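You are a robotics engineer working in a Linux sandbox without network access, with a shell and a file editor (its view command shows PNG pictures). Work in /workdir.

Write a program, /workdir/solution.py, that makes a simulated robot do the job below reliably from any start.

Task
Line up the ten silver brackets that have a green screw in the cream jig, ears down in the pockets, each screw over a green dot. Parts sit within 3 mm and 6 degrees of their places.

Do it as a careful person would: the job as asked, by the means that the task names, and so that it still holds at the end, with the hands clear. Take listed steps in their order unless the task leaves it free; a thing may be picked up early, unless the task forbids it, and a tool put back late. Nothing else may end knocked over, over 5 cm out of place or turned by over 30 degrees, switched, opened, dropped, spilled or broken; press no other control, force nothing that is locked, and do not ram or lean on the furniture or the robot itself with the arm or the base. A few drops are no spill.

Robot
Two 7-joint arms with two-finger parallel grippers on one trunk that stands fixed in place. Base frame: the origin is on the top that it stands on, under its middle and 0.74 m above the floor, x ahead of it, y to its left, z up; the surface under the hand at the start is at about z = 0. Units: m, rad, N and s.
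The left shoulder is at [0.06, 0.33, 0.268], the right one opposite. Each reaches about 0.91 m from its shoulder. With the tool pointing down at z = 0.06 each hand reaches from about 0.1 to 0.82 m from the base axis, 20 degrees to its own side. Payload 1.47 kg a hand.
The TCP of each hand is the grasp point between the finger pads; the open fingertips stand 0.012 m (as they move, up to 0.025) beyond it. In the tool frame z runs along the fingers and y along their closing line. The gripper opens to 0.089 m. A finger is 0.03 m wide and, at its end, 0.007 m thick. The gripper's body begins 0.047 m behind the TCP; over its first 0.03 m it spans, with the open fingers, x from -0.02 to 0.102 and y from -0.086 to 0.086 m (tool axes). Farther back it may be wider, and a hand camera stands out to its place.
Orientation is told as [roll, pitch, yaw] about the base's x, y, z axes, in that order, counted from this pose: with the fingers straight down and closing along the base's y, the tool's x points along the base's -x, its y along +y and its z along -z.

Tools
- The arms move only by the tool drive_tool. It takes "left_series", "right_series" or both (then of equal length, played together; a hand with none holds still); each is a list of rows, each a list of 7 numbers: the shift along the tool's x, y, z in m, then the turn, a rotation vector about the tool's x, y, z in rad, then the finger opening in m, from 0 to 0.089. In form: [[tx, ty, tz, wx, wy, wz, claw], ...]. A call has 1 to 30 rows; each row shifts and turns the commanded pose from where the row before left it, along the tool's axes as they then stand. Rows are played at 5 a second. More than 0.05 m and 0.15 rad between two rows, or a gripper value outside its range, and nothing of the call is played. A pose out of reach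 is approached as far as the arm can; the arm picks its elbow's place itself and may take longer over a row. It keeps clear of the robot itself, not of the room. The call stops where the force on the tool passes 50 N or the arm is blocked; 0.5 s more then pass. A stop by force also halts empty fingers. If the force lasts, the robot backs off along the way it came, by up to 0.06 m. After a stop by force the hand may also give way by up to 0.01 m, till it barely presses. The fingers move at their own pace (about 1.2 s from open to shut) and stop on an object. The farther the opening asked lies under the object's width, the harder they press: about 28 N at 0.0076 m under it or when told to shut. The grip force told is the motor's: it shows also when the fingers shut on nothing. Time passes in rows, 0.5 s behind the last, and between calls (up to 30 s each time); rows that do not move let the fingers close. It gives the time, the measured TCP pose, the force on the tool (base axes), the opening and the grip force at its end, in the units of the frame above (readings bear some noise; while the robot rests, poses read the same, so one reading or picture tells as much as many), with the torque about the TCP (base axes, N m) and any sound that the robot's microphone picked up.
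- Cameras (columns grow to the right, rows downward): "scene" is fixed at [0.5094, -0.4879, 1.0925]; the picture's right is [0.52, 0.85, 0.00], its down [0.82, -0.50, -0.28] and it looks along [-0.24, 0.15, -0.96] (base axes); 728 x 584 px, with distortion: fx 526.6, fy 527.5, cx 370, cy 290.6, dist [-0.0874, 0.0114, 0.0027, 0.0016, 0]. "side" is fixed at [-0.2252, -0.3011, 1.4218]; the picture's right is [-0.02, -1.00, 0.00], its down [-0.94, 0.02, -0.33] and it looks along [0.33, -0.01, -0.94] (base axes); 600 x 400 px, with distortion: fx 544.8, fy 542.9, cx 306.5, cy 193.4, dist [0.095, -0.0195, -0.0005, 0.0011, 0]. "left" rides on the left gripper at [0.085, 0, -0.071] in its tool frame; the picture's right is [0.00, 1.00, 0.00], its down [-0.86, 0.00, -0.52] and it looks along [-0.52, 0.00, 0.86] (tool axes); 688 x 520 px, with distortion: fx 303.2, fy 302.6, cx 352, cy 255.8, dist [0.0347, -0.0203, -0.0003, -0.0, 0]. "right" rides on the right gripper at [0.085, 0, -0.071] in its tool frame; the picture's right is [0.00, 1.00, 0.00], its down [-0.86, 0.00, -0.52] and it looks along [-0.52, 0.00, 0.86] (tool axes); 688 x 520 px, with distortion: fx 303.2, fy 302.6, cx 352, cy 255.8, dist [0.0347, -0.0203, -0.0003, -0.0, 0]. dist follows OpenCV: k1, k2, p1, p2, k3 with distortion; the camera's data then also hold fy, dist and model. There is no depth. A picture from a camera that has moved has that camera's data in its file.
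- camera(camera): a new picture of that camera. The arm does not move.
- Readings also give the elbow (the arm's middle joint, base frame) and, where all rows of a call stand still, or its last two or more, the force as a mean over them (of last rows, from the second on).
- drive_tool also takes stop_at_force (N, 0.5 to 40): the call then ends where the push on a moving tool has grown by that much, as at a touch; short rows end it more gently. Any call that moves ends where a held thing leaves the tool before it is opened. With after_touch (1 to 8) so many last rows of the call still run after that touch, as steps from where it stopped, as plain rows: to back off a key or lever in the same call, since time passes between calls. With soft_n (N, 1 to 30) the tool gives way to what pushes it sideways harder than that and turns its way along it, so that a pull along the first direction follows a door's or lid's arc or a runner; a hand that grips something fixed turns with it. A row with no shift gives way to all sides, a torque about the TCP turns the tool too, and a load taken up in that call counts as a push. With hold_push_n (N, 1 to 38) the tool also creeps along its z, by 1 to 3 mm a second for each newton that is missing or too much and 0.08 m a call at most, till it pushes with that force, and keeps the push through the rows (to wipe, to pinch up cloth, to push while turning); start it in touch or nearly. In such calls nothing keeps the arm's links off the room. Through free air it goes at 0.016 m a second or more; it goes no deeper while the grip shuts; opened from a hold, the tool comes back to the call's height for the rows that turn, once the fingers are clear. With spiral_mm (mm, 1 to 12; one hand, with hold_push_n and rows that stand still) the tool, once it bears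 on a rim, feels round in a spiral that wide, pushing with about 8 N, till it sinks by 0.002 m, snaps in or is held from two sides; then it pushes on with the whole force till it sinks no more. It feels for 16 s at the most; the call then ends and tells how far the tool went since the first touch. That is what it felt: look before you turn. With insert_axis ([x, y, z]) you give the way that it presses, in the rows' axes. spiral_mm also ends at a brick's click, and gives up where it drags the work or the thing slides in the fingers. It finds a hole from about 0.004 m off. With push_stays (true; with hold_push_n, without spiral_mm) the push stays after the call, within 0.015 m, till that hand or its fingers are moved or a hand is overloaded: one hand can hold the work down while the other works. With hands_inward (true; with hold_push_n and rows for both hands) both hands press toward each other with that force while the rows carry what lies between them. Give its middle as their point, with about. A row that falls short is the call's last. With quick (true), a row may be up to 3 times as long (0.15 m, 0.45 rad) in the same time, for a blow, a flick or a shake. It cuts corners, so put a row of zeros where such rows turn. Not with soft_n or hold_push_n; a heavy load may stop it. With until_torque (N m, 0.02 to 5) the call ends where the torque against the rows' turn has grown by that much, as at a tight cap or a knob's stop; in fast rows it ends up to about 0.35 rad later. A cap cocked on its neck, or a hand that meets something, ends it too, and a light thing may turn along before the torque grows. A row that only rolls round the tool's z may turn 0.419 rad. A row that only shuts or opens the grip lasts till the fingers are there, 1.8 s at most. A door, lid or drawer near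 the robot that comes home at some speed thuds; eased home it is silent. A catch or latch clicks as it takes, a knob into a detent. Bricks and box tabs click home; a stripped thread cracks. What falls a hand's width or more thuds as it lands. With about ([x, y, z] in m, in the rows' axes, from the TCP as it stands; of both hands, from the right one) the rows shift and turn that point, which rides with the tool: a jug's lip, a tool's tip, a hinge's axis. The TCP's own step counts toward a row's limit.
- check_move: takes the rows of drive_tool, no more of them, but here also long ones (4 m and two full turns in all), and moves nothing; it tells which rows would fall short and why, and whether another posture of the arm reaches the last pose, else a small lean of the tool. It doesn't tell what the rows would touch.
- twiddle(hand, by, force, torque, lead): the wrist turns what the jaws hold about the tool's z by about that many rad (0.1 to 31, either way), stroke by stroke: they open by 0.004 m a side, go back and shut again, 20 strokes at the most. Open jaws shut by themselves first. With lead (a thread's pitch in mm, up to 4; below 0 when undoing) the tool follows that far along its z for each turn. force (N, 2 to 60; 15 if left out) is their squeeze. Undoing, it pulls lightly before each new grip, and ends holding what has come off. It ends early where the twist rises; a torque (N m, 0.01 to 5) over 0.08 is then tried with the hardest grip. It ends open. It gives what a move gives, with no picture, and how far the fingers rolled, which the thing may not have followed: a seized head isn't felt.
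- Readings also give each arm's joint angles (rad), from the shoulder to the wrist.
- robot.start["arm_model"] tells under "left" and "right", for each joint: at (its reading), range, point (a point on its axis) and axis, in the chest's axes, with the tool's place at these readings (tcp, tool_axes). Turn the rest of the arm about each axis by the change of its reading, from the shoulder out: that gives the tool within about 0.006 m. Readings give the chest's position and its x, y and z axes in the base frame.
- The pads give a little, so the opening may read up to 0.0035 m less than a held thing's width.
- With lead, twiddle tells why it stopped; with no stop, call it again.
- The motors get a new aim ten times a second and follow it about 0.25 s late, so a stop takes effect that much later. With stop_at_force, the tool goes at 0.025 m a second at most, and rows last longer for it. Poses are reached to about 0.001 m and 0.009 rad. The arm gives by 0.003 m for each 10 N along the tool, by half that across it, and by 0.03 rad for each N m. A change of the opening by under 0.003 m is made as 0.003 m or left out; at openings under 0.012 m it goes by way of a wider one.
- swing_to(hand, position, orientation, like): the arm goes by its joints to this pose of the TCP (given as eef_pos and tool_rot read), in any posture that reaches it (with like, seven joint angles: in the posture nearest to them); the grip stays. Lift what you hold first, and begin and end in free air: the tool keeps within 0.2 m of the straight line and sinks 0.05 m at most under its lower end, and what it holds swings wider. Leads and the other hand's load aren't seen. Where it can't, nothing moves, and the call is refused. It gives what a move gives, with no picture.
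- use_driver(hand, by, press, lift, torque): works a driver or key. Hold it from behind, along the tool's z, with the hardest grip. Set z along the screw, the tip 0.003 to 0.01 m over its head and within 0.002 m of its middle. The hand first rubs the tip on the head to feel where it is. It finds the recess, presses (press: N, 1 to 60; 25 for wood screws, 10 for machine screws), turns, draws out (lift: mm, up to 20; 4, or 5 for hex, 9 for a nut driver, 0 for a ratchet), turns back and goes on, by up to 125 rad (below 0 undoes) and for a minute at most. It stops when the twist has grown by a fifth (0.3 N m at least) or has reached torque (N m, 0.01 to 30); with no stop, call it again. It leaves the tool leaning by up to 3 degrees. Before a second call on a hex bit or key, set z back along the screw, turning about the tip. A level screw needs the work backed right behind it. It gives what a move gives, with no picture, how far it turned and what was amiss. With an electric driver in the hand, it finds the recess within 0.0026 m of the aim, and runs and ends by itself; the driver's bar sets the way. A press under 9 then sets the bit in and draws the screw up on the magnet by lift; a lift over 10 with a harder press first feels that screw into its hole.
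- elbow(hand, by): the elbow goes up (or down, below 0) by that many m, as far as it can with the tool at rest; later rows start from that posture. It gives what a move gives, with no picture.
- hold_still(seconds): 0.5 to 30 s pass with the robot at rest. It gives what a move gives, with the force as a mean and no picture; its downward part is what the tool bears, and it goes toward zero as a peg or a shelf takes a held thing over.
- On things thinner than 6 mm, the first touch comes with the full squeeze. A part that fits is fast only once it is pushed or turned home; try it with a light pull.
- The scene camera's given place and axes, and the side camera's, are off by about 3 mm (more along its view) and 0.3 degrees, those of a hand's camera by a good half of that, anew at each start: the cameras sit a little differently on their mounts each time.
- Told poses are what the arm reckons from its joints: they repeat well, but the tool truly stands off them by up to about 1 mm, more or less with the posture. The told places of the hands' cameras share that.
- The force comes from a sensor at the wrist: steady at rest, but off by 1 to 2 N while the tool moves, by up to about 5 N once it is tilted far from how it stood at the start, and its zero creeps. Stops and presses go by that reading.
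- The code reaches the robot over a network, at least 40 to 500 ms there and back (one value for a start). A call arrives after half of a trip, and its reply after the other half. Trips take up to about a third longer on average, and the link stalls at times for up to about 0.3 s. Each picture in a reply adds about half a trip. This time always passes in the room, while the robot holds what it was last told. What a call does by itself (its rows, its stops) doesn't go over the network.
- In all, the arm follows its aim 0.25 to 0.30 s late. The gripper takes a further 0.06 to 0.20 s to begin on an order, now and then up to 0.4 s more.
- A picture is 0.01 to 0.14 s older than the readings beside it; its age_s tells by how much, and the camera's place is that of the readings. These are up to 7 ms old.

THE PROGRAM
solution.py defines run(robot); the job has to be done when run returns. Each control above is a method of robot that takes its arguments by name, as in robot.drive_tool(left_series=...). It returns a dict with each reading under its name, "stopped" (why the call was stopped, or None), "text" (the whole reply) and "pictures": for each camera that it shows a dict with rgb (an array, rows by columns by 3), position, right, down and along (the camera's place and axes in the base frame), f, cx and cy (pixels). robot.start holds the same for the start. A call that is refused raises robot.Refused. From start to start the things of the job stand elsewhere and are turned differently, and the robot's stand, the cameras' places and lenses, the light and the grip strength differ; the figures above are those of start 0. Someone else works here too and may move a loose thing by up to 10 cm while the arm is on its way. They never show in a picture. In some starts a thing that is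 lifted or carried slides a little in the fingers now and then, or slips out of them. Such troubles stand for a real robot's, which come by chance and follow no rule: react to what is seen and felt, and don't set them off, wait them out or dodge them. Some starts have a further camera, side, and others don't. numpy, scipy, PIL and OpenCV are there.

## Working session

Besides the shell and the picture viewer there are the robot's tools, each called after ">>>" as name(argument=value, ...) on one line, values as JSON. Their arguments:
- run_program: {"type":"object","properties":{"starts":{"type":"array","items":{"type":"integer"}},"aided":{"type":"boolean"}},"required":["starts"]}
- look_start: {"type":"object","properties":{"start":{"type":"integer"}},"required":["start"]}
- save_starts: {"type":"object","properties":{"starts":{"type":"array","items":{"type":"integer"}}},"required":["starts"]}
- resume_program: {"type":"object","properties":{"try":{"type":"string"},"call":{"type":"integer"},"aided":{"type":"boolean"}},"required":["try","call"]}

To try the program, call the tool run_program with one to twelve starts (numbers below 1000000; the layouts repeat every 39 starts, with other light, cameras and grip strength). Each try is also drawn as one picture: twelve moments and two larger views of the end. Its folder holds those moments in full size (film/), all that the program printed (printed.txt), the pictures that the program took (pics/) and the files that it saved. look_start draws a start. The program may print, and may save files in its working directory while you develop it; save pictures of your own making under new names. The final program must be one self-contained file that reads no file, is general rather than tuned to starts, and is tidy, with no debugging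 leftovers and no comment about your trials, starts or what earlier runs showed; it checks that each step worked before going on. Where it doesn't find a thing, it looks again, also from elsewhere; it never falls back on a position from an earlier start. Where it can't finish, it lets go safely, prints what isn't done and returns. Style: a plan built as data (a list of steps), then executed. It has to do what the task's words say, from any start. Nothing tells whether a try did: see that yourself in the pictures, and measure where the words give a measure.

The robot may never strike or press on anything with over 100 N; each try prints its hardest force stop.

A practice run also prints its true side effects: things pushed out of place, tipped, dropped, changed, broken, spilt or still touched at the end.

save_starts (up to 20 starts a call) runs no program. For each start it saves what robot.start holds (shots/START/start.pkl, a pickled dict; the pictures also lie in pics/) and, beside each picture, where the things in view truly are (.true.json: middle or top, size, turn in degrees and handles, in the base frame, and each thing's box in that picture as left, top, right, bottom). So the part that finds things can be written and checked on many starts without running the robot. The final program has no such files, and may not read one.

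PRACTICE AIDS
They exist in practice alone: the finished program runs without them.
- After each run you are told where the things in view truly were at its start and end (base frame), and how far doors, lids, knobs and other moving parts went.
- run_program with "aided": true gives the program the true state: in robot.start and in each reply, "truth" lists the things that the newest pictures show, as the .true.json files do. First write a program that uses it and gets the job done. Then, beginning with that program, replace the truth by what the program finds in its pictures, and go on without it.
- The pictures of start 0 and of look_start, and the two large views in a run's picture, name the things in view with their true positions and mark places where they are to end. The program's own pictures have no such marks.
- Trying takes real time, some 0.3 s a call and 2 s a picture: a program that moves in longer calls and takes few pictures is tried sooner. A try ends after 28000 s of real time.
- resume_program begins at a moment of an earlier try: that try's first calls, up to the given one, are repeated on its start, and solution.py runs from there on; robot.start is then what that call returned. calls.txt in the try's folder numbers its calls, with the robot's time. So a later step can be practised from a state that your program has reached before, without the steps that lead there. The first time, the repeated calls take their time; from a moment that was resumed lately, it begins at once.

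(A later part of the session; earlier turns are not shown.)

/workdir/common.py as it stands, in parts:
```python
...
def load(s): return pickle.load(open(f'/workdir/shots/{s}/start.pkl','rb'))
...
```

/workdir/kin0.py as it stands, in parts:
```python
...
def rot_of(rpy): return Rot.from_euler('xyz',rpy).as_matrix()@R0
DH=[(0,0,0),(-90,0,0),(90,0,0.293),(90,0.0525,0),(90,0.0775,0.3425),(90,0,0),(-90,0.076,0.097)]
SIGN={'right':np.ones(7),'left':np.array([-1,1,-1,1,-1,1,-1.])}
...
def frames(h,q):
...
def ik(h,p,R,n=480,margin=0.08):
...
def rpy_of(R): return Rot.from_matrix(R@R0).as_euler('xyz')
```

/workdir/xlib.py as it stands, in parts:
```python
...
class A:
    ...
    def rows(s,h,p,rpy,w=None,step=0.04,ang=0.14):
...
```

View /workdir/v/a.png

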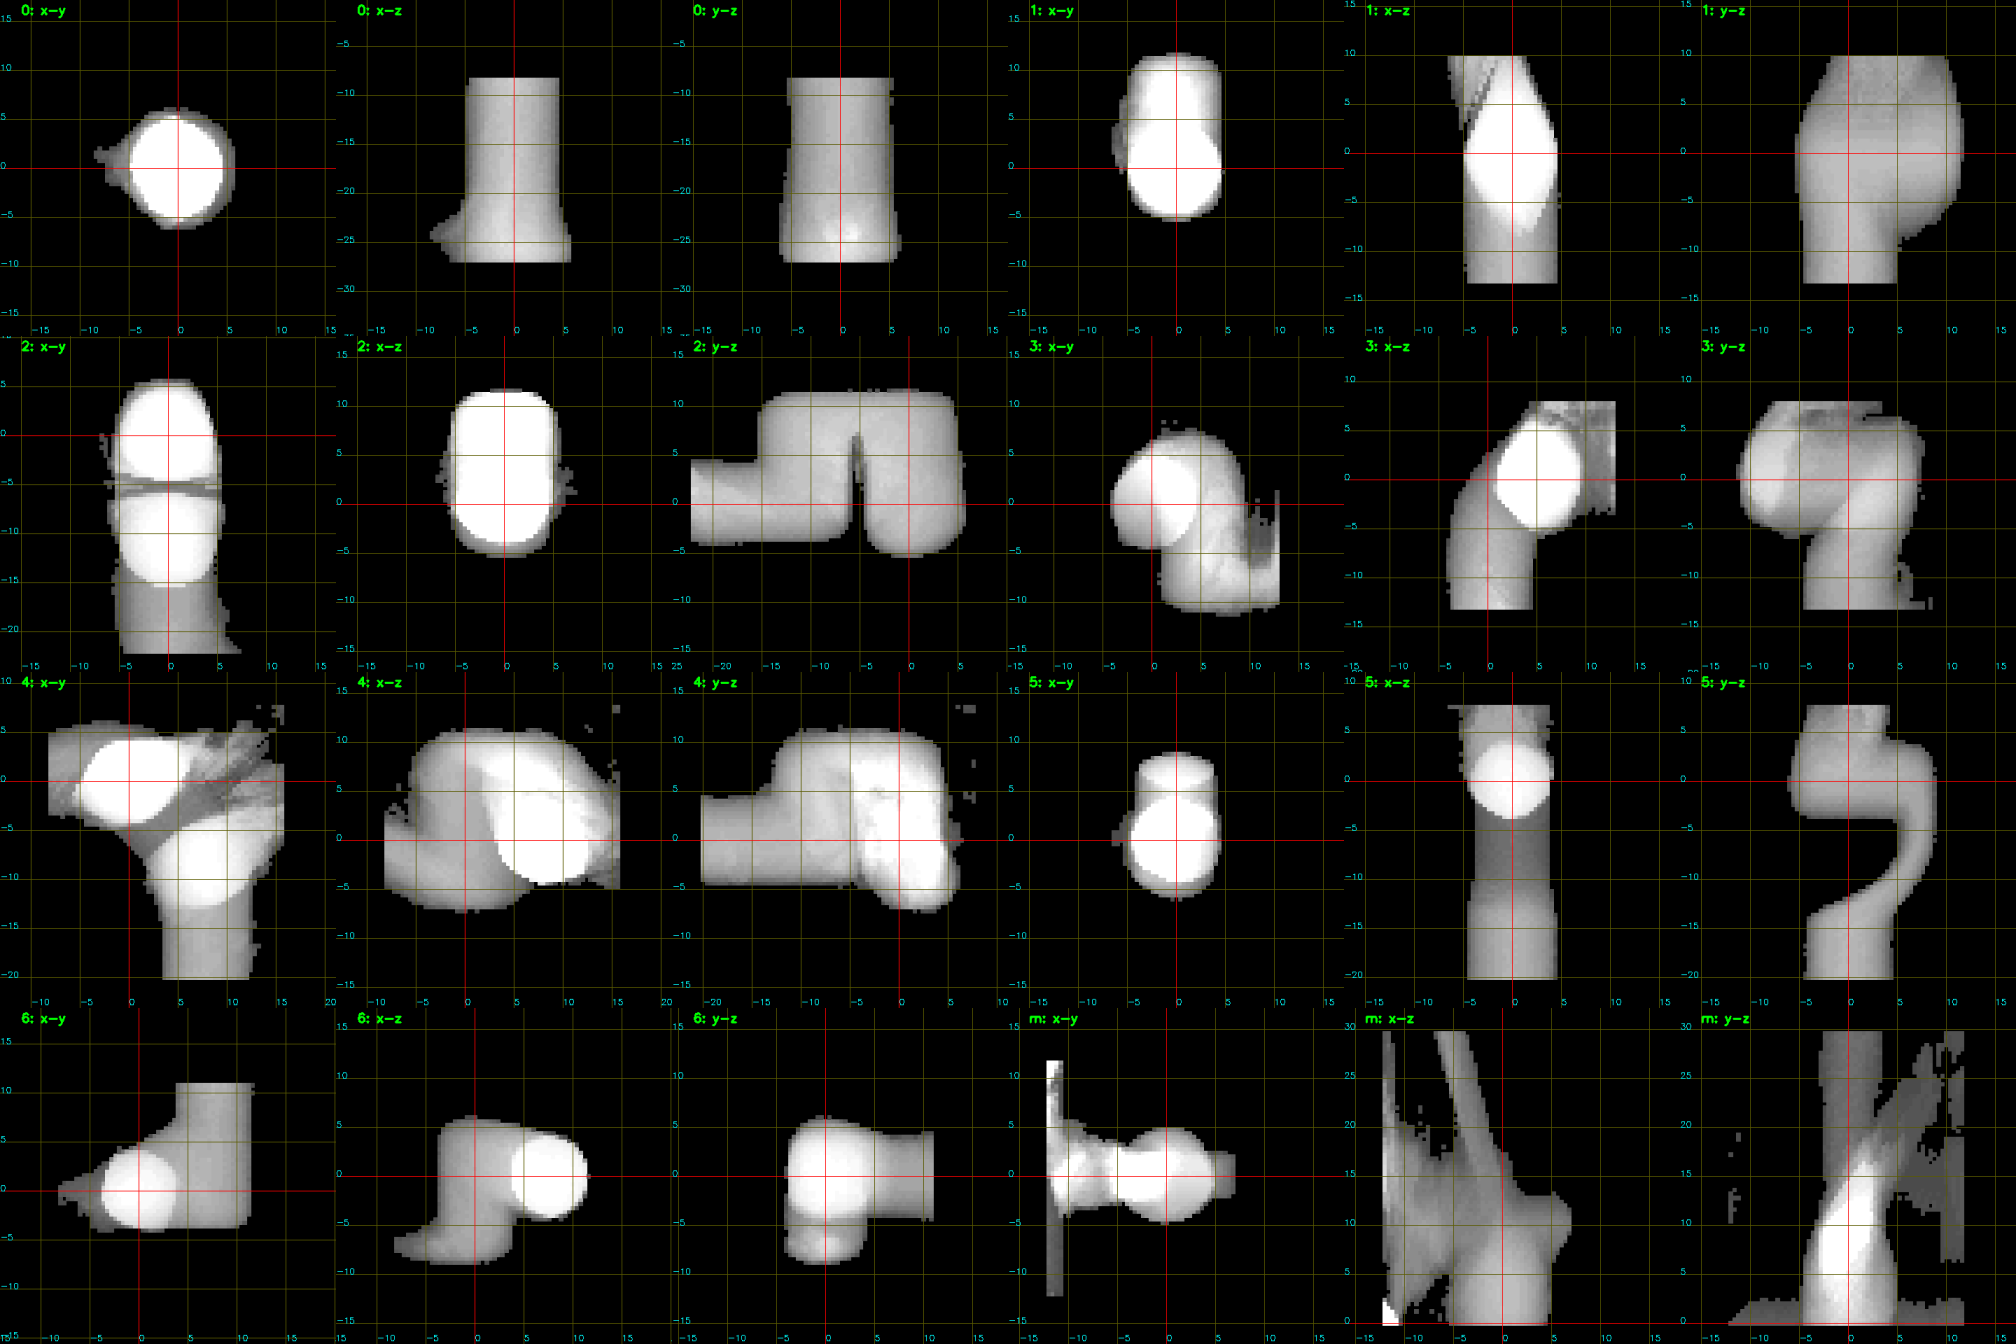

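```bash
cd /workdir
cat kin0.py xlib.py > solution.py; cat >> solution.py <<'E'
def run(robot):
    a=A(robot); h='left'; log=[]; np.set_printoptions(precision=3,suppress=True)
    def planar(p,yaw):
        Q=ik(h,np.array(p),rot_of([0,0,yaw])); return Q[np.argmin(np.abs(Q[:,2])+np.abs(Q[:,4]))]
    def swing(q):
        T=frames(h,q)[0,-1]; t0=a.last['time']; q0=np.array(a.last[h+'_joint angles'])
        try: L=robot.swing_to(hand=h,position=T[:3,3].tolist(),orientation=rpy_of(T[:3,:3]).tolist(),like=[float(v) for v in q])
        except robot.Refused as e: print('refused',e); return
        a.last=L
        print('swing',round(np.abs(q-q0).max(),2),np.array(L[h+'_joint angles'])-q,(np.array(L[h+'_eef_pos'])-T[:3,3])*1000,L['stopped'],round(L['time']-t0,1))
    def drive(p,yaw):
        q0=a.last[h+'_joint angles']; rows=a.rows(h,p,[0,0,yaw]); a.last=robot.drive_tool(left_series=rows)
        log.append((q0,p,yaw,a.last[h+'_joint angles'])); print('drive',len(rows),a.last['time'],a.last[h+'_joint angles'],a.last['stopped'])
    swing(planar([0.35,0.15,0.2],-0.3))
    for y in (-0.8,-1.3,-1.8,-2.8,-3.0): swing(planar([0.35,0.15,0.1],y))
    for p in ([0.35,0.1,0.07],[0.33,0.05,0.06],[0.33,0.04,0.06],[0.25,0.0,0.06],[0.2,-0.1,0.06],[0.35,0.15,0.06]): swing(planar(p,-3.0))
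    drive([0.35,0.15,0.15],-3.0); drive([0.35,0.15,0.15],-3.0);drive([0.35,0.15,0.07],-3.0)
    drive([0.35,0.15,0.07],-2.0); drive([0.35,0.15,0.07],-1.0); drive([0.25,-0.1,0.07],-1.0); drive([0.35,0.3,0.07],-1.5); drive([0.35,0.3,0.07],-3); drive([0.35,0.3,0.07],-4.5);  drive([0.35,0.3,0.15],-4.5)
    drive([0.35,0.15,0.07],-3.0)
    for w in (0.089,0.08,0.074,0.066,0.05,0.03,0.0):
        L=robot.drive_tool(left_series=[[0,0,0,0,0,0,w]]); print(w,L['left_width'],L['left_grasp_force'],L['time'])
    pickle.dump(log,open('log.pkl','wb'))
E
```

```text
(no output)
```

>>> run_program(starts=[27], aided=true)

```text
start 27: the program ran to its end; ended at 65 s after 30 calls; force stops 0; side effects: none; picture: runs/005_start27/film.png
truly, at the start (base frame, m): zinc bracket middle [0.132, 0.049, 0.01], turned -82.0 degrees; zinc bracket middle [0.341, 0.237, 0.01], turned -98.0 degrees; zinc bracket middle [0.444, 0.297, 0.01], turned -66.0 degrees; zinc bracket middle [0.474, 0.142, 0.01], turned -176.0 degrees; zinc bracket middle [0.139, 0.204, 0.01], turned 16.0 degrees; zinc bracket middle [0.076, -0.202, 0.01], turned 118.0 degrees; zinc bracket middle [0.388, -0.17, 0.01], turned -117.0 degrees; zinc bracket middle [0.462, -0.557, 0.01], turned -45.0 degrees; zinc bracket middle [0.292, -0.449, 0.01], turned -37.0 degrees; zinc bracket middle [0.158, -0.442, 0.01], turned 92.0 degrees; bare zinc bracket middle [0.405, 0.058, 0.01], turned 3.0 degrees; bare zinc bracket middle [0.405, -0.357, 0.01], turned 171.0 degrees; leaflet middle [0.592, -0.115, 0.133], turned -92.0 degrees; socket face middle [0.255, 0.343, 0.009], turned 5.0 degrees; wall plate middle [0.38, 0.458, 0.021], turned -90.0 degrees; tinned contact middle [0.23, 0.433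, 0.015], turned 0.0 degrees
truly, at the end (base frame, m): zinc bracket middle [0.132, 0.049, 0.01], turned -82.0 degrees; zinc bracket middle [0.341, 0.237, 0.01], turned -98.0 degrees; zinc bracket middle [0.444, 0.297, 0.01], turned -66.0 degrees; zinc bracket middle [0.474, 0.142, 0.01], turned -176.0 degrees; zinc bracket middle [0.139, 0.204, 0.01], turned 16.0 degrees; zinc bracket middle [0.076, -0.202, 0.01], turned 118.0 degrees; zinc bracket middle [0.388, -0.17, 0.01], turned -117.0 degrees; zinc bracket middle [0.462, -0.557, 0.01], turned -45.0 degrees; zinc bracket middle [0.292, -0.449, 0.01], turned -37.0 degrees; zinc bracket middle [0.158, -0.442, 0.01], turned 92.0 degrees; bare zinc bracket middle [0.405, 0.058, 0.01], turned 3.0 degrees; socket face middle [0.255, 0.343, 0.009], turned 5.0 degrees; tinned contact middle [0.23, 0.433, 0.015], turned 0.0 degrees; wall plate middle [0.38, 0.458, 0.021], turned -90.0 degrees; bare zinc bracket middle [0.405, -0.357, 0.01], turned 171.0 degrees; leaflet middle [0.592, -0.115, 0.133], turned -92.0 degrees
swing 0.34 [ 0.012 -0.001 -0.01   0.002 -0.007 -0.     0.009] [-0.6 -0.1 -0.2] None 1.4
swing 5.77 [-0.074 -0.     0.075  0.001  0.023 -0.002 -0.017] [ 0.2 -0.  -0.1] None 7.6
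swing 0.48 [-0.04   0.001  0.042  0.001  0.014 -0.004 -0.01 ] [ 0.3  0.  -0.1] None 1.7
swing 0.5 [ 0.044  0.001 -0.045  0.001 -0.015 -0.004  0.008] [ 0.3 -0.1 -0.3] None 1.7
swing 1.0 [ 0.049 -0.    -0.051 -0.001 -0.016  0.001  0.01 ] [ 0.2 -0.1  0.3] None 2.3
swing 0.21 [-0.001  0.001  0.002 -0.001  0.001 -0.001 -0.003] [ 0.2 -0.1  0.3] None 1.4
swing 0.18 [-0.004  0.001  0.005 -0.001  0.     0.001  0.001] [-0.3 -0.4 -0.2] None 1.4
swing 0.17 [-0.105  0.     0.105 -0.001 -0.011  0.002  0.009] [-0.1 -0.7  0.2] None 1.3
swing 0.18 [-0.175  0.     0.173  0.    -0.023  0.     0.018] [-0.3 -0.   0. ] None 1.2
swing 0.37 [-0.256 -0.001  0.254  0.003 -0.016 -0.002  0.013] [-0.4  0.1 -0.3] None 1.6
swing 0.49 [ 0.016 -0.    -0.017 -0.     0.012  0.001 -0.01 ] [-0.6  0.2 -0. ] None 1.7
swing 0.75 [-0.005  0.001  0.006 -0.003  0.006  0.003 -0.005] [ 0.  -0.7  0. ] None 2.8
drive 3 28.5 [0.52, -0.328, 0.035, 2.613, 0.014, 0.855, 0.684] None
drive 1 29.8 [0.52, -0.332, 0.035, 2.616, 0.014, 0.855, 0.684] None
drive 3 31.5 [0.51, -0.117, 0.047, 2.697, 0.01, 0.567, 0.688] None
drive 8 34.0 [0.417, -0.124, 0.141, 2.702, 0.031, 0.56, 1.679] None
drive 8 36.6 [0.323, -0.122, 0.241, 2.697, 0.049, 0.565, 2.658] None
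drive 7 40.3 [1.843, 0.321, -0.696, 2.225, 0.326, 0.691, 3.058] None
drive 11 43.5 [1.112, -0.606, -1.15, 2.817, -0.817, 0.784, 2.332] None
drive 11 46.6 [1.288, -0.855, -1.306, 2.777, -1.054, 1.0, 1.005] None
drive 11 49.8 [1.36, -1.101, -1.358, 2.758, -1.196, 1.215, -0.398] None
drive 2 51.4 [1.316, -1.154, -1.075, 2.674, -0.951, 1.405, -0.459] None
drive 11 54.5 [1.84, -0.417, -1.356, 2.656, -0.674, 0.698, 1.197] None
0.089 0.0888 0.0 55.7
0.08 0.08 0.0 57.3
0.074 0.074 0.1 58.6
0.066 0.066 0.2 60.0
0.05 0.0499 0.1 61.5
0.03 0.03 0.0 63.1
0.0 0.0 22.9 64.9
```

```bash
cd /workdir; cat runs/005*/printed.txt | cut -c1-220 | head -14; cat > nulls.py <<'E'
from common import *; from kin0 import *
np.set_printoptions(precision=3,suppress=True)
def jac(h,q):
    F=frames(h,q)[0]; ax=F[1:8,:3,2]*SIGN[h][:,None]; ax[3]*=-1
    return np.vstack([np.cross(ax,F[8,:3,3]-F[1:8,:3,3]).T,ax.T]),F[8]
def follow(h,q,p,R,n=60):
    q=np.array(q); T0=frames(h,q)[0,8]; rv=Rot.from_matrix(R@T0[:3,:3].T).as_rotvec()
    for s in list(np.linspace(0,1,n))+[1,1]:
        J,T=jac(h,q); e=np.r_[T0[:3,3]+s*(p-T0[:3,3])-T[:3,3],Rot.from_matrix(Rot.from_rotvec(rv*s).as_matrix()@T0[:3,:3]@T[:3,:3].T).as_rotvec()]
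        q=q+np.linalg.pinv(J)@e
    return q
if __name__=='__main__':
  for q0,p,yaw,q1 in pickle.load(open(glob.glob('runs/005*/log.pkl')[0],'rb')):
    q=follow('left',q0,np.array(p),rot_of([0,0,yaw])); print(np.array(q1),np.array(q1)-q)
E
python3 nulls.py
```

```text
swing 0.34 [ 0.012 -0.001 -0.01   0.002 -0.007 -0.     0.009] [-0.6 -0.1 -0.2] None 1.4
swing 5.77 [-0.074 -0.     0.075  0.001  0.023 -0.002 -0.017] [ 0.2 -0.  -0.1] None 7.6
swing 0.48 [-0.04   0.001  0.042  0.001  0.014 -0.004 -0.01 ] [ 0.3  0.  -0.1] None 1.7
swing 0.5 [ 0.044  0.001 -0.045  0.001 -0.015 -0.004  0.008] [ 0.3 -0.1 -0.3] None 1.7
swing 1.0 [ 0.049 -0.    -0.051 -0.001 -0.016  0.001  0.01 ] [ 0.2 -0.1  0.3] None 2.3
swing 0.21 [-0.001  0.001  0.002 -0.001  0.001 -0.001 -0.003] [ 0.2 -0.1  0.3] None 1.4
swing 0.18 [-0.004  0.001  0.005 -0.001  0.     0.001  0.001] [-0.3 -0.4 -0.2] None 1.4
swing 0.17 [-0.105  0.     0.105 -0.001 -0.011  0.002  0.009] [-0.1 -0.7  0.2] None 1.3
swing 0.18 [-0.175  0.     0.173  0.    -0.023  0.     0.018] [-0.3 -0.   0. ] None 1.2
swing 0.37 [-0.256 -0.001  0.254  0.003 -0.016 -0.002  0.013] [-0.4  0.1 -0.3] None 1.6
swing 0.49 [ 0.016 -0.    -0.017 -0.     0.012  0.001 -0.01 ] [-0.6  0.2 -0. ] None 1.7
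swing 0.75 [-0.005  0.001  0.006 -0.003  0.006  0.003 -0.005] [ 0.  -0.7  0. ] None 2.8
drive 3 28.5 [0.52, -0.328, 0.035, 2.613, 0.014, 0.855, 0.684] None
drive 1 29.8 [0.52, -0.332, 0.035, 2.616, 0.014, 0.855, 0.684] None
[ 0.52  -0.328  0.035  2.613  0.014  0.855  0.684] [-0.008 -0.001  0.007  0.002  0.002 -0.002 -0.004]
[ 0.52  -0.332  0.035  2.616  0.014  0.855  0.684] [-0.    -0.005 -0.     0.005 -0.001 -0.002 -0.001]
[ 0.51  -0.117  0.047  2.697  0.01   0.567  0.688] [-0.008  0.003  0.008 -0.002  0.001  0.005 -0.003]
[ 0.417 -0.124  0.141  2.702  0.031  0.56   1.679] [-0.015 -0.004  0.013  0.003  0.002 -0.002  0.003]
[ 0.323 -0.122  0.241  2.697  0.049  0.565  2.658] [-0.013  0.001  0.014 -0.002 -0.002  0.002 -0.001]
[ 1.843  0.321 -0.696  2.225  0.326  0.691  3.058] [ 1.169  0.042 -1.181 -0.004  0.533  0.017 -0.388]
[ 1.112 -0.606 -1.15   2.817 -0.817  0.784  2.332] [-0.005 -0.025 -0.006  0.005 -0.017  0.013  0.01 ]
[ 1.288 -0.855 -1.306  2.777 -1.054  1.     1.005] [0.003 0.004 0.004 0.    0.    0.    0.   ]
[ 1.36  -1.101 -1.358  2.758 -1.196  1.215 -0.398] [-0.002 -0.003  0.005  0.002  0.001  0.005  0.002]
[ 1.316 -1.154 -1.075  2.674 -0.951  1.405 -0.459] [ 0.001  0.002  0.    -0.002  0.004 -0.    -0.003]
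[ 1.84  -0.417 -1.356  2.656 -0.674  0.698  1.197] [ 0.01   0.011 -0.006 -0.003  0.004 -0.003  0.002]
```

```bash
cd /workdir
cat > src/a_head.py <<'E'
"""Line up the ten screw-bearing brackets in the cream jig.

The program surveys the table with its cameras, calibrates each hand camera on
the jig's green dots, and then carries one bracket after another into a pocket.
All motion is planned against a model of the arms, the mast, the walls and the
standing leaflets. Lengths are in m, angles in rad, poses are 4 x 4 matrices.
"""
from dataclasses import dataclass, field

import cv2
import numpy as np
from scipy import ndimage
from scipy.optimize import least_squares
from scipy.spatial.transform import Rotation

HANDS = ("left", "right")
OTHER = {"left": "right", "right": "left"}


class StepFailed(Exception):
    """A step did not work; the message says what was seen or felt."""


E
cat > src/b_kin.py <<'E'
# ---------------------------------------------------------------- geometry

def pose(position=(0, 0, 0), rotvec=(0, 0, 0)):
    matrix = np.eye(4)
    matrix[:3, :3] = Rotation.from_rotvec(rotvec).as_matrix()
    matrix[:3, 3] = position
    return matrix


def flat_pose(x, y, z, yaw):
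    return pose((x, y, z), (0, 0, yaw))


def apply(matrix, points):
    return np.asarray(points) @ matrix[:3, :3].T + matrix[:3, 3]


def inverse(matrix):
    return np.linalg.inv(matrix)


def rotvec_of(rotation):
    return Rotation.from_matrix(rotation).as_rotvec()


def yaw_of(matrix):
    return np.arctan2(matrix[1, 0], matrix[0, 0])


def raised(matrix, height):
    return pose((0, 0, height)) @ matrix


def gap(a, b):
    """Distance and angle between two poses."""
    return np.linalg.norm(a[:3, 3] - b[:3, 3]), np.linalg.norm(rotvec_of(a[:3, :3].T @ b[:3, :3]))


def blend(a, b, share):
    turn = rotvec_of(a[:3, :3].T @ b[:3, :3])
    result = a @ pose(rotvec=share * turn)
    result[:3, 3] = a[:3, 3] + share * (b[:3, 3] - a[:3, 3])
    return result


def unit(vectors):
    return vectors / np.maximum(np.linalg.norm(vectors, axis=-1, keepdims=True), 1e-12)


# -------------------------------------------------------------- kinematics

FINGERS_DOWN = np.diag([-1.0, 1.0, -1.0, 1.0])
MIRROR = np.diag([1.0, -1.0, 1.0, 1.0])  # the left arm is the right arm's mirror image
RIGHT_SHOULDER = np.array([0.06, -0.33, 0.268])
UPPER_ARM, ELBOW_IN, ELBOW_OUT, FOREARM, WRIST, HAND_LENGTH = 0.293, 0.0525, 0.0775, 0.3425, 0.076, 0.2467
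LINKS = ((0, 0, 0), (-1, 0, 0), (1, 0, UPPER_ARM), (1, ELBOW_IN, 0), (1, ELBOW_OUT, FOREARM),
         (1, 0, 0), (-1, WRIST, HAND_LENGTH))  # quarter turns about x, shift along x, shift along z
JOINT_MIN = np.array([-3.054, -2.024, -3.054, -0.052, -3.054, -1.658, -3.054])
JOINT_MAX = np.array([3.054, 2.059, 3.054, 3.159, 3.054, 3.106, 3.054])
QUARTER_X = np.array([[1.0, 0, 0], [0, 0, -1], [0, 1, 0]])


def turns_about_z(angles):
    matrices = np.zeros((len(angles), 3, 3))
    matrices[:, 0, 0] = matrices[:, 1, 1] = np.cos(angles)
    matrices[:, 1, 0] = np.sin(angles)
    matrices[:, 0, 1] = -np.sin(angles)
    matrices[:, 2, 2] = 1
    return matrices


def link_frames(hand, postures):
    """Frames of the seven links for each posture; the last one is the tool's."""
    angles = np.array(postures, float, ndmin=2)
    angles[:, 3] = np.pi - angles[:, 3]
    frame = pose(RIGHT_SHOULDER) if hand == "right" else MIRROR @ pose(RIGHT_SHOULDER)
    frames = np.empty((len(angles), 7, 4, 4))
    for joint, (quarters, along_x, along_z) in enumerate(LINKS):
        twist = np.linalg.matrix_power(QUARTER_X, quarters % 4)
        step = np.zeros((len(angles), 4, 4))
        step[:, :3, :3] = twist @ turns_about_z(angles[:, joint])
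        step[:, :3, 3] = twist @ (along_x, 0, along_z)
        step[:, 3, 3] = 1
        frame = frames[:, joint] = frame @ step
    if hand == "left":
        frames[:, 6] = frames[:, 6] @ MIRROR
    return frames


def tool_pose(hand, posture):
    return link_frames(hand, posture)[0, 6]


def within_limits(postures, margin):
    return ((postures > JOINT_MIN + margin) & (postures < JOINT_MAX - margin)).all(axis=-1)


def postures_for(hand, tool, samples=240, margin=0.1):
    """All postures that put the tool at a pose, sampled over the last joint."""
    if hand == "left":
        tool = MIRROR @ tool @ MIRROR
    q7 = np.linspace(JOINT_MIN[6], JOINT_MAX[6], samples)
    wrist_axes = tool[:3, :3] @ turns_about_z(-q7) @ QUARTER_X
    reach = tool[:3, 3] - HAND_LENGTH * tool[:3, 2] - WRIST * wrist_axes[:, :, 0] - RIGHT_SHOULDER
    a = ELBOW_IN * ELBOW_OUT - UPPER_ARM * FOREARM
    b = ELBOW_IN * FOREARM + UPPER_ARM * ELBOW_OUT
    squares = ELBOW_IN ** 2 + UPPER_ARM ** 2 + ELBOW_OUT ** 2 + FOREARM ** 2
    stretch = ((reach ** 2).sum(axis=1) - squares) / (2 * np.hypot(a, b))
    bend = np.arctan2(b, a) - np.arccos(np.clip(stretch, -1, 1))
    cos, sin, zero = np.cos(bend), np.sin(bend), np.zeros(samples)
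    line = unit(np.stack([ELBOW_IN + ELBOW_OUT * cos + FOREARM * sin, zero,
                          UPPER_ARM + ELBOW_OUT * sin - FOREARM * cos], axis=1))
    forearm = np.stack([sin, zero, -cos], axis=1)
    along = (forearm * line).sum(axis=1)
    aside = unit(forearm - along[:, None] * line)
    local = np.stack([line, aside, np.cross(line, aside)], axis=1)

    # The arm swivels about the shoulder-wrist line till the forearm is square to joint 6.
    reach = unit(reach)
    lean = (reach * wrist_axes[:, :, 2]).sum(axis=1)
    first = unit(wrist_axes[:, :, 2] - lean[:, None] * reach)
    swivel_cos = -along * lean / np.sqrt(np.maximum((1 - along ** 2) * (1 - lean ** 2), 1e-12))
    swivel_sin = np.sqrt(np.clip(1 - swivel_cos ** 2, 0, 1))
    solvable = (np.abs(stretch) < 0.995) & (np.abs(swivel_cos) < 1)
    found = []
    for side in (1, -1):
        out = swivel_cos[:, None] * first + side * swivel_sin[:, None] * np.cross(reach, first)
        upper = np.stack([reach, out, np.cross(reach, out)], axis=2) @ local
        rest = np.swapaxes(upper @ QUARTER_X @ turns_about_z(bend) @ QUARTER_X, 1, 2) @ wrist_axes
        q5, q6 = np.arctan2(rest[:, 0, 2], -rest[:, 1, 2]), np.arctan2(rest[:, 2, 0], rest[:, 2, 1])
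        for flip in (1, -1):
            q1 = np.arctan2(flip * upper[:, 1, 2], flip * upper[:, 0, 2])
            q2 = flip * np.arccos(np.clip(upper[:, 2, 2], -1, 1))
            q3 = np.arctan2(flip * upper[:, 2, 1], -flip * upper[:, 2, 0])
            found.append(np.stack([q1, q2, q3, np.pi - bend, q5, q6, q7], axis=1)[solvable])
    found = np.vstack(found)
    return found[within_limits(found, margin)]


def step_toward(hand, postures, tool):
    """One least-motion step of each posture toward a tool pose, and the error before it."""
    frames = link_frames(hand, postures)
    now = frames[:, 6]
    signs = np.array([1, 1, 1, -1, 1, 1, 1]) * (1 if hand == "right" else -1)
    axes = frames[:, :, :3, 2] * signs[:, None]
    jacobian = np.concatenate([np.cross(axes, now[:, None, :3, 3] - frames[:, :, :3, 3]), axes], axis=2)
    error = np.hstack([tool[..., :3, 3] - now[:, :3, 3],
                       rotvec_of(tool[..., :3, :3] @ np.swapaxes(now[:, :3, :3], 1, 2))])
    normal = np.swapaxes(jacobian, 1, 2) @ jacobian + 1e-5 * np.eye(6)
    change = (jacobian @ np.linalg.solve(normal, error[:, :, None]))[:, :, 0]
    return postures + change, np.abs(error).max(axis=1)


def follow(hand, postures, start, end):
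    """Postures that the arm passes when it is driven along a line, and which ones get there."""
    distance, angle = gap(start, end)
    count = 1 + int(max(distance / 0.012, angle / 0.08))
    postures = np.array(postures, float, ndmin=2)
    track = [postures]
    for share in list(np.arange(1, count + 1) / count) + [1, 1]:
        postures, error = step_toward(hand, postures, blend(start, end, share))
        track.append(postures)
    track = np.stack(track, axis=1)
    smooth = np.abs(np.diff(track, axis=1)).max(axis=(1, 2)) < 0.25
    return track, smooth & (error < 1e-3) & within_limits(track[:, 1:], 0.03).all(axis=1)


E
cat > src/c_body.py <<'E'
# ------------------------------------------------------ shapes of the robot

def both_sides(*spheres):
    return [(x, side * y, z, radius) for x, y, z, radius in spheres for side in (1, -1)]


LINK_SPHERES = (  # x, y, z, radius in each link's frame
    [(0, 0, -0.08, 0.055), (0, 0, -0.04, 0.055), (0, 0, 0, 0.058), (0, 0.04, 0, 0.058)],
    [(0, 0, 0.068, 0.058), (0, -0.055, 0.075, 0.055), (0, -0.105, 0.065, 0.058),
     (0, -0.105, 0.01, 0.055), (0, -0.15, 0, 0.05), (0, -0.195, 0, 0.048)],
    [(0.005, 0.005, -0.06, 0.048), (0.03, 0.02, -0.025, 0.05), (0.0525, 0.025, 0, 0.052),
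     (0.0525, -0.02, 0, 0.052)],
    [(0, 0, 0.068, 0.054), (0.04, -0.042, 0.07, 0.05), (0.075, -0.082, 0.06, 0.052),
     (0.0775, -0.085, 0.005, 0.052), (0.0775, -0.13, 0, 0.05), (0.0775, -0.175, 0, 0.05)],
    [(0, 0.005, -0.14, 0.047), (0, 0.04, -0.1, 0.04), (0, 0.06, -0.055, 0.04), (0, 0.055, 0, 0.045)],
    [(0, 0, 0.015, 0.05), (0.04, 0.005, 0.005, 0.052), (0.076, 0, 0, 0.048), (0.076, 0.04, 0, 0.046),
     (0.076, 0.08, 0, 0.046)],
    [(0.091, 0, -0.081, 0.022), (0.062, 0, -0.102, 0.012), (0.003, 0, -0.066, 0.028)]
    + both_sides((0, 0.042, -0.165, 0.016), (0, 0.018, -0.125, 0.042), (0, 0.025, -0.09, 0.036),
                 (0.003, 0.033, -0.066, 0.028), (-0.04, 0.01, -0.087, 0.02), (-0.04, 0.01, -0.108, 0.02),
                 (0, 0.068, -0.065, 0.02), (0, 0.056, -0.04, 0.018)),
)
FINGER_SPHERES = both_sides((0.008, 0.044, -0.018, 0.011), (-0.008, 0.044, -0.018, 0.011),
                            (0.009, 0.042, 0.009, 0.009), (-0.009, 0.042, 0.009, 0.009))
SPHERES = np.array([sphere for link in LINK_SPHERES for sphere in link] + FINGER_SPHERES)
SPHERE_LINK = np.array([n for n, link in enumerate(LINK_SPHERES) for _ in link] + [6] * len(FINGER_SPHERES))
IS_FINGER = np.arange(len(SPHERES)) >= len(SPHERES) - len(FINGER_SPHERES)
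MAST_SPHERES = np.array(
    [(0, 0, z, 0.052) for z in (0.01, 0.04, 0.065)]
    + both_sides(*[(x, 0.012, 0.098, 0.024) for x in np.arange(-0.11, 0.06, 0.0275)])
    + [(0.016 - 0.22 * z, 0, z, 0.03) for z in np.arange(0.13, 0.76, 0.035)]
    + [(-0.11, 0, 0.82, 0.1)])


def base_spheres(hand):
    x, y = RIGHT_SHOULDER[0], RIGHT_SHOULDER[1] * (1 if hand == "right" else -1)
    return np.array([(x, y, 0, 0.066), (x - 0.06, y, 0.03, 0.04)]
                    + [(x, y, z, 0.055) for z in (0.03, 0.06, 0.09, 0.12, 0.15)])


def sphere_centres(frames):
    frames = frames[:, SPHERE_LINK]
    return (frames[:, :, :3, :3] @ SPHERES[:, :3, None])[..., 0] + frames[:, :, :3, 3]


def sphere_gaps(centres, radii, other_centres, other_radii):
    """Gaps between all spheres of one set and all of another, for each posture."""
    squares = ((centres ** 2).sum(axis=-1)[..., :, None] + (other_centres ** 2).sum(axis=-1)[..., None, :]
               - 2 * centres @ np.swapaxes(other_centres, -1, -2))
    return np.sqrt(np.maximum(squares, 0)) - radii[:, None] - other_radii


E
cat > build.sh <<'E'
#!/bin/bash
cd /workdir; cat src/[a-y]_*.py > lib.py
if [ -n "$1" ]; then cat lib.py $1 > solution.py; else cp lib.py solution.py; fi
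python3 -c "import ast;ast.parse(open('solution.py').read())"
E
chmod +x build.sh
cat > x_probe.py <<'E'
def run(robot):
    import pickle,re
    h='left'; L=robot.start; rng=np.random.default_rng(0); log=[]
    def down(x,y,z,yaw): return flat_pose(x,y,z,yaw)@FINGERS_DOWN
    def swing(T):
        Q=postures_for(h,T,960); q=Q[np.argmin(np.abs(Q[:,2])+np.abs(Q[:,4]))]
        return robot.swing_to(hand=h,position=T[:3,3].tolist(),orientation=Rotation.from_matrix((T@FINGERS_DOWN)[:3,:3]).as_euler('xyz').tolist(),like=q.tolist())
    swing(down(0.35,0.2,0.2,-0.4))
    swing(down(0.33,0.2,0.2,2.6))
    for spot,tgt,n in (((0.3,0.2,0.07),(0.06,0.33),50),((0.22,0.03,0.07),(0,0),40),((0.25,-0.05,0.07),(0.06,-0.33),40),((0.33,0.2,0.2),None,40)):
        L=swing(down(*spot,2.4)); q=np.array(L['left_joint angles']); T0=tool_pose(h,q)
        for i in range(n):
            R=Rotation.from_rotvec([0,0,rng.uniform(-2,2)]).as_matrix()@Rotation.from_rotvec([*rng.uniform(-.6,.6,2),0]).as_matrix()@T0[:3,:3]
            T1=T0.copy(); T1[:3,:3]=R; T2=T1.copy()
            if tgt is None:
                T2=pose(rng.uniform(-.15,.15,3))@T1@pose(rotvec=[*rng.uniform(-1.5,1.5,2),0])
            else: T2[:3,3]=[tgt[0]+rng.uniform(-.03,.03),tgt[1]+rng.uniform(-.03,.03),rng.uniform(0.03,0.08)]
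            way=[T0,T1]+[blend(T1,T2,s) for s in np.linspace(0,1,30)[1:]]
            rows=[]
            for a,b in zip(way,way[1:]):
                d=inverse(a)@b; rows.append([*d[:3,3].tolist(),*rotvec_of(d[:3,:3]).tolist(),0.0888])
            t=robot.check_move(left_series=rows)['text']
            log.append((q,L['right_joint angles'],way,t))
            if i<2: print(t[:400])
    pickle.dump(log,open('log.pkl','wb'))
E
./build.sh x_probe.py; python3 - <<'E'
from lib import *; from common import load
st=load(3)
for h in HANDS:
    q=np.array(st[h+'_joint angles']); T=tool_pose(h,q); print(T.round(3),st[h+'_eef_pos'])
    Q=postures_for(h,T); print(len(Q),np.abs(link_frames(h,Q)[:,6]-T).max())
    tr,ok=follow(h,q,T,raised(T,-.1)@pose(rotvec=(0,0.2,.3))); print(ok,tr.shape)
E
```

```text
[[-1.    -0.002 -0.001  0.373]
 [-0.002  1.     0.001  0.122]
 [ 0.001  0.001 -1.     0.337]
 [ 0.     0.     0.     1.   ]] [0.3723, 0.1218, 0.3374]
224 1.5643953146793343e-15
[ True] (1, 12, 7)
[[-1.    -0.     0.001  0.417]
 [-0.     1.     0.    -0.3  ]
 [-0.001  0.    -1.     0.286]
 [ 0.     0.     0.     1.   ]] [0.4171, -0.2999, 0.2856]
279 1.332484469984685e-15
[ True] (1, 12, 7)
```

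>>> run_program(starts=[27], aided=true)

```text
start 27: the program ran to its end; ended at 87 s after 176 calls; force stops 0; side effects: none; picture: runs/006_start27/film.png
truly, at the start (base frame, m): zinc bracket middle [0.132, 0.049, 0.01], turned -82.0 degrees; zinc bracket middle [0.341, 0.237, 0.01], turned -98.0 degrees; zinc bracket middle [0.444, 0.297, 0.01], turned -66.0 degrees; zinc bracket middle [0.474, 0.142, 0.01], turned -176.0 degrees; zinc bracket middle [0.139, 0.204, 0.01], turned 16.0 degrees; zinc bracket middle [0.076, -0.202, 0.01], turned 118.0 degrees; zinc bracket middle [0.388, -0.17, 0.01], turned -117.0 degrees; zinc bracket middle [0.462, -0.557, 0.01], turned -45.0 degrees; zinc bracket middle [0.292, -0.449, 0.01], turned -37.0 degrees; zinc bracket middle [0.158, -0.442, 0.01], turned 92.0 degrees; bare zinc bracket middle [0.405, 0.058, 0.01], turned 3.0 degrees; bare zinc bracket middle [0.405, -0.357, 0.01], turned 171.0 degrees; leaflet middle [0.592, -0.115, 0.133], turned -92.0 degrees; socket face middle [0.255, 0.343, 0.009], turned 5.0 degrees; wall plate middle [0.38, 0.458, 0.021], turned -90.0 degrees; tinned contact middle [0.23, 0.433, 0.015], turned 0.0 degrees
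truly, at the end (base frame, m): zinc bracket middle [0.132, 0.049, 0.01], turned -82.0 degrees; zinc bracket middle [0.341, 0.237, 0.01], turned -98.0 degrees; zinc bracket middle [0.444, 0.297, 0.01], turned -66.0 degrees; zinc bracket middle [0.474, 0.142, 0.01], turned -176.0 degrees; zinc bracket middle [0.139, 0.204, 0.01], turned 16.0 degrees; zinc bracket middle [0.076, -0.202, 0.01], turned 118.0 degrees; zinc bracket middle [0.388, -0.17, 0.01], turned -117.0 degrees; zinc bracket middle [0.462, -0.557, 0.01], turned -45.0 degrees; zinc bracket middle [0.292, -0.449, 0.01], turned -37.0 degrees; zinc bracket middle [0.158, -0.442, 0.01], turned 92.0 degrees; socket face middle [0.255, 0.343, 0.009], turned 5.0 degrees; bare zinc bracket middle [0.405, 0.058, 0.01], turned 3.0 degrees; bare zinc bracket middle [0.405, -0.357, 0.01], turned 171.0 degrees; tinned contact middle [0.23, 0.433, 0.015], turned 0.0 degrees; wall plate middle [0.38, 0.458, 0.021], turned -90.0 degrees; leaflet middle [0.592, -0.115, 0.133], turned -92.0 degrees
left hand would fall short: row 2, 3, 4, 5, 6, 7, 8, 9, 10, 11, 12, 13, 14, 15, 16, 17, 18, 19, 20, 21, 22, 23, 24, 25, 26, 27, 28, 29, 30 (row 2: joint 4 at its end (1 is at the shoulder); short by 0.004 m and 0.0 rad; no clear posture reaches the last pose from here)
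left hand would fall short: row 20, 21, 22, 23, 24, 25, 26, 27, 28, 29, 30 (row 20: the arm would meet the robot's body; short by 0.003 m and 0.0 rad; no clear posture reaches the last pose from here)
left hand would fall short: row 23, 24, 25, 26, 27, 28, 29, 30 (row 23: the arm would meet the robot's body; short by 0.004 m and 0.0 rad; no clear posture reaches the last pose from here)
left hand would fall short: row 22, 23, 24, 25, 26, 27, 28, 29, 30 (row 22: the arm would meet the robot's body; short by 0.006 m and 0.0 rad; no clear posture reaches the last pose from here)
left hand would fall short: row 21, 22, 23, 24, 25, 26, 27, 28, 29, 30 (row 21: the arm would meet the other arm; short by 0.011 m and 0.0 rad; no clear posture reaches the last pose from here)
left hand would fall short: row 16, 17, 18, 19, 20, 21, 22, 23, 24, 25, 26, 27, 28, 29, 30 (row 16: the arm would meet the other arm; short by 0.011 m and 0.0 rad; no clear posture reaches the last pose from here)
every row is in reach
every row is in reach
```

```bash
cd /workdir; cat > probe_an.py <<'E'
from lib import *
import pickle,re,glob
log=pickle.load(open(glob.glob('runs/006*/log.pkl')[0],'rb'))
h='left'; rad=SPHERES[:,3]
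def clear(q,qo):
    C=sphere_centres(link_frames(h,q))[0]; out={}
    def m(name,sel,oc,orad):
        g=sphere_gaps(C[sel],rad[sel],oc,orad); i,j=np.unravel_index(g.argmin(),g.shape); out[name]=(round(g.min()*1000),int(np.nonzero(sel)[0][i]),int(j))
    B=base_spheres(h); m('base',SPHERE_LINK>=3,B[:,:3],B[:,3]); m('mast',SPHERE_LINK>=0,MAST_SPHERES[:,:3],MAST_SPHERES[:,3])
    B=base_spheres('right'); O=sphere_centres(link_frames('right',qo))[0]; m('other',SPHERE_LINK>=0,np.vstack([O,B[:,:3]]),np.r_[rad,B[:,3]])
    s=SPHERE_LINK<=2; m('self',SPHERE_LINK>=4,C[s],rad[s]); s=(SPHERE_LINK==3)|(SPHERE_LINK==4); m('fore',SPHERE_LINK==6,C[s],rad[s])
    return out
res={}
for q,qo,way,t in log:
    m=re.search(r'\(row (\d+): ([^;]*); short by ([\d.]+) m and ([\d.]+)',t)
    n=int(m.group(1)) if m else 30
    qq=q
    for a,b in zip(way[:n],way[1:n+1]):
        tr,ok=follow(h,qq,a,b); prev=qq; qq=tr[0,-1]
    why=m.group(2) if m else 'ok'
    if m and n>1:
        d=gap(way[n-1],way[n])[0]; sh=float(m.group(3)); qq=qq+(prev-qq)*min(1,sh/max(d,1e-6))
    c=clear(qq,qo); k=min(c,key=lambda k:c[k][0])
    res.setdefault(why,[]).append((k,)+c[k] if 'joint' not in why else (round(qq[3],2),))
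for w,v in res.items(): print(w,len(v),sorted(v))
print(np.searchsorted(SPHERE_LINK,range(8)))
E
python3 probe_an.py
```

```text
joint 4 at its end (1 is at the shoulder) 13 [(np.float64(3.16),), (np.float64(3.17),), (np.float64(3.22),), (np.float64(3.24),), (np.float64(3.26),), (np.float64(3.26),), (np.float64(3.26),), (np.float64(3.26),), (np.float64(3.27),), (np.float64(3.27),), (np.float64(3.28),), (np.float64(3.28),), (np.float64(3.29),)]
the arm would meet the robot's body 107 [('base', 14, 54, 3), ('base', 17, 40, 6), ('base', 17, 45, 5), ('base', 17, 45, 5), ('base', 17, 55, 4), ('base', 18, 54, 3), ('base', 22, 40, 6), ('base', 23, 54, 3), ('base', 24, 55, 3), ('base', 29, 55, 4), ('base', 29, 55, 4), ('base', 30, 55, 3), ('base', 32, 52, 3), ('base', 32, 55, 3), ('fore', 42, 32, 9), ('mast', -39, 38, 15), ('mast', -38, 39, 15), ('mast', -37, 46, 15), ('mast', -36, 38, 15), ('mast', -36, 46, 16), ('mast', -31, 31, 15), ('mast', -31, 38, 16), ('mast', -31, 44, 16), ('mast', -31, 46, 15), ('mast', -30, 48, 16), ('mast', -26, 36, 16), ('mast', -26, 48, 15), ('mast', -26, 48, 16), ('mast', -25, 31, 15), ('mast', -25, 46, 15), ('mast', -25, 51, 13), ('mast', -25, 51, 13), ('mast', -24, 31, 16), ('mast', -24, 39, 15), ('mast', -24, 46, 16), ('mast', -24, 55, 2), ('mast', -23, 31, 16), ('mast', -23, 38, 16), ('mast', -23, 46, 16), ('mast', -22, 26, 21), ('mast', -22, 31, 15), ('mast', -22, 38, 15), ('mast', -22, 38, 15), ('mast', -22, 39, 15), ('mast', -22, 52, 2), ('mast', -21, 54, 2), ('mast', -20, 19, 24), ('mast', -20, 46, 16), ('mast', -20, 52, 2), ('mast', -18, 29, 18), ('mast', -18, 54, 2), ('mast', -14, 31, 15), ('mast', -13, 31, 15), ('mast', -12, 26, 21), ('mast', -10, 38, 16), ('mast', -6, 51, 15), ('other', 3, 55, 56), ('other', 5, 29, 61), ('other', 5, 29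, 62), ('other', 6, 29, 61), ('other', 6, 29, 61), ('other', 6, 29, 62), ('other', 7, 29, 61), ('other', 7, 40, 61), ('other', 8, 29, 61), ('other', 8, 44, 61), ('other', 9, 29, 62), ('other', 9, 29, 62), ('other', 9, 29, 62), ('other', 10, 29, 62), ('other', 10, 43, 62), ('other', 11, 44, 60), ('other', 12, 29, 62), ('other', 13, 44, 61), ('other', 14, 44, 62), ('other', 15, 29, 62), ('other', 15, 44, 61), ('other', 15, 55, 60), ('other', 16, 52, 59), ('other', 24, 44, 61), ('other', 24, 54, 59), ('other', 24, 54, 59), ('other', 26, 54, 59), ('other', 26, 54, 59), ('self', -59, 20, 7), ('self', -53, 24, 2), ('self', -42, 23, 1), ('self', -40, 23, 1), ('self', -32, 24, 4), ('self', -31, 24, 4), ('self', -24, 24, 4), ('self', -18, 24, 3), ('self', -10, 22, 2), ('self', -10, 22, 2), ('self', -8, 22, 2), ('self', -8, 22, 2), ('self', -8, 24, 3), ('self', -7, 24, 3), ('self', -7, 24, 3), ('self', -2, 24, 2), ('self', 1, 22, 2), ('self', 2, 24, 4), ('self', 6, 24, 4), ('self', 7, 24, 4), ('self', 14, 20, 6), ('self', 20, 29, 0), ('self', 22, 22, 2)]
the arm would meet the other arm 10 [('other', -9, 26, 4), ('other', 1, 26, 2), ('other', 3, 26, 3), ('other', 3, 42, 62), ('other', 8, 26, 2), ('other', 8, 26, 2), ('other', 8, 29, 61), ('other', 9, 26, 2), ('other', 10, 26, 2), ('other', 10, 26, 2)]
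ok 37 [('fore', 15, 44, 5), ('fore', 24, 44, 5), ('fore', 33, 32, 8), ('fore', 36, 32, 9), ('fore', 36, 32, 9), ('fore', 38, 32, 6), ('fore', 39, 33, 9), ('fore', 42, 32, 9), ('fore', 42, 32, 9), ('fore', 42, 32, 9), ('fore', 42, 33, 9), ('fore', 44, 33, 9), ('fore', 47, 33, 9), ('fore', 48, 32, 9), ('fore', 49, 33, 9), ('fore', 49, 33, 9), ('fore', 49, 33, 9), ('fore', 50, 33, 9), ('fore', 53, 32, 9), ('fore', 53, 32, 9), ('fore', 53, 33, 9), ('fore', 54, 33, 9), ('fore', 55, 32, 9), ('fore', 58, 33, 9), ('fore', 62, 32, 9), ('fore', 64, 42, 7), ('fore', 66, 32, 9), ('fore', 66, 35, 9), ('fore', 67, 34, 9), ('mast', -69, 17, 17), ('mast', -26, 20, 22), ('mast', -25, 13, 18), ('self', -45, 24, 4), ('self', -2, 22, 2), ('self', 4, 20, 6), ('self', 16, 22, 2), ('self', 33, 20, 6)]
joint 2, 4 at its end (1 is at the shoulder) 2 [(np.float64(3.22),), (np.float64(3.26),)]
the arm is stretched 1 [('fore', 6, 43, 6)]
[ 0  4 10 14 20 24 29 56]
```

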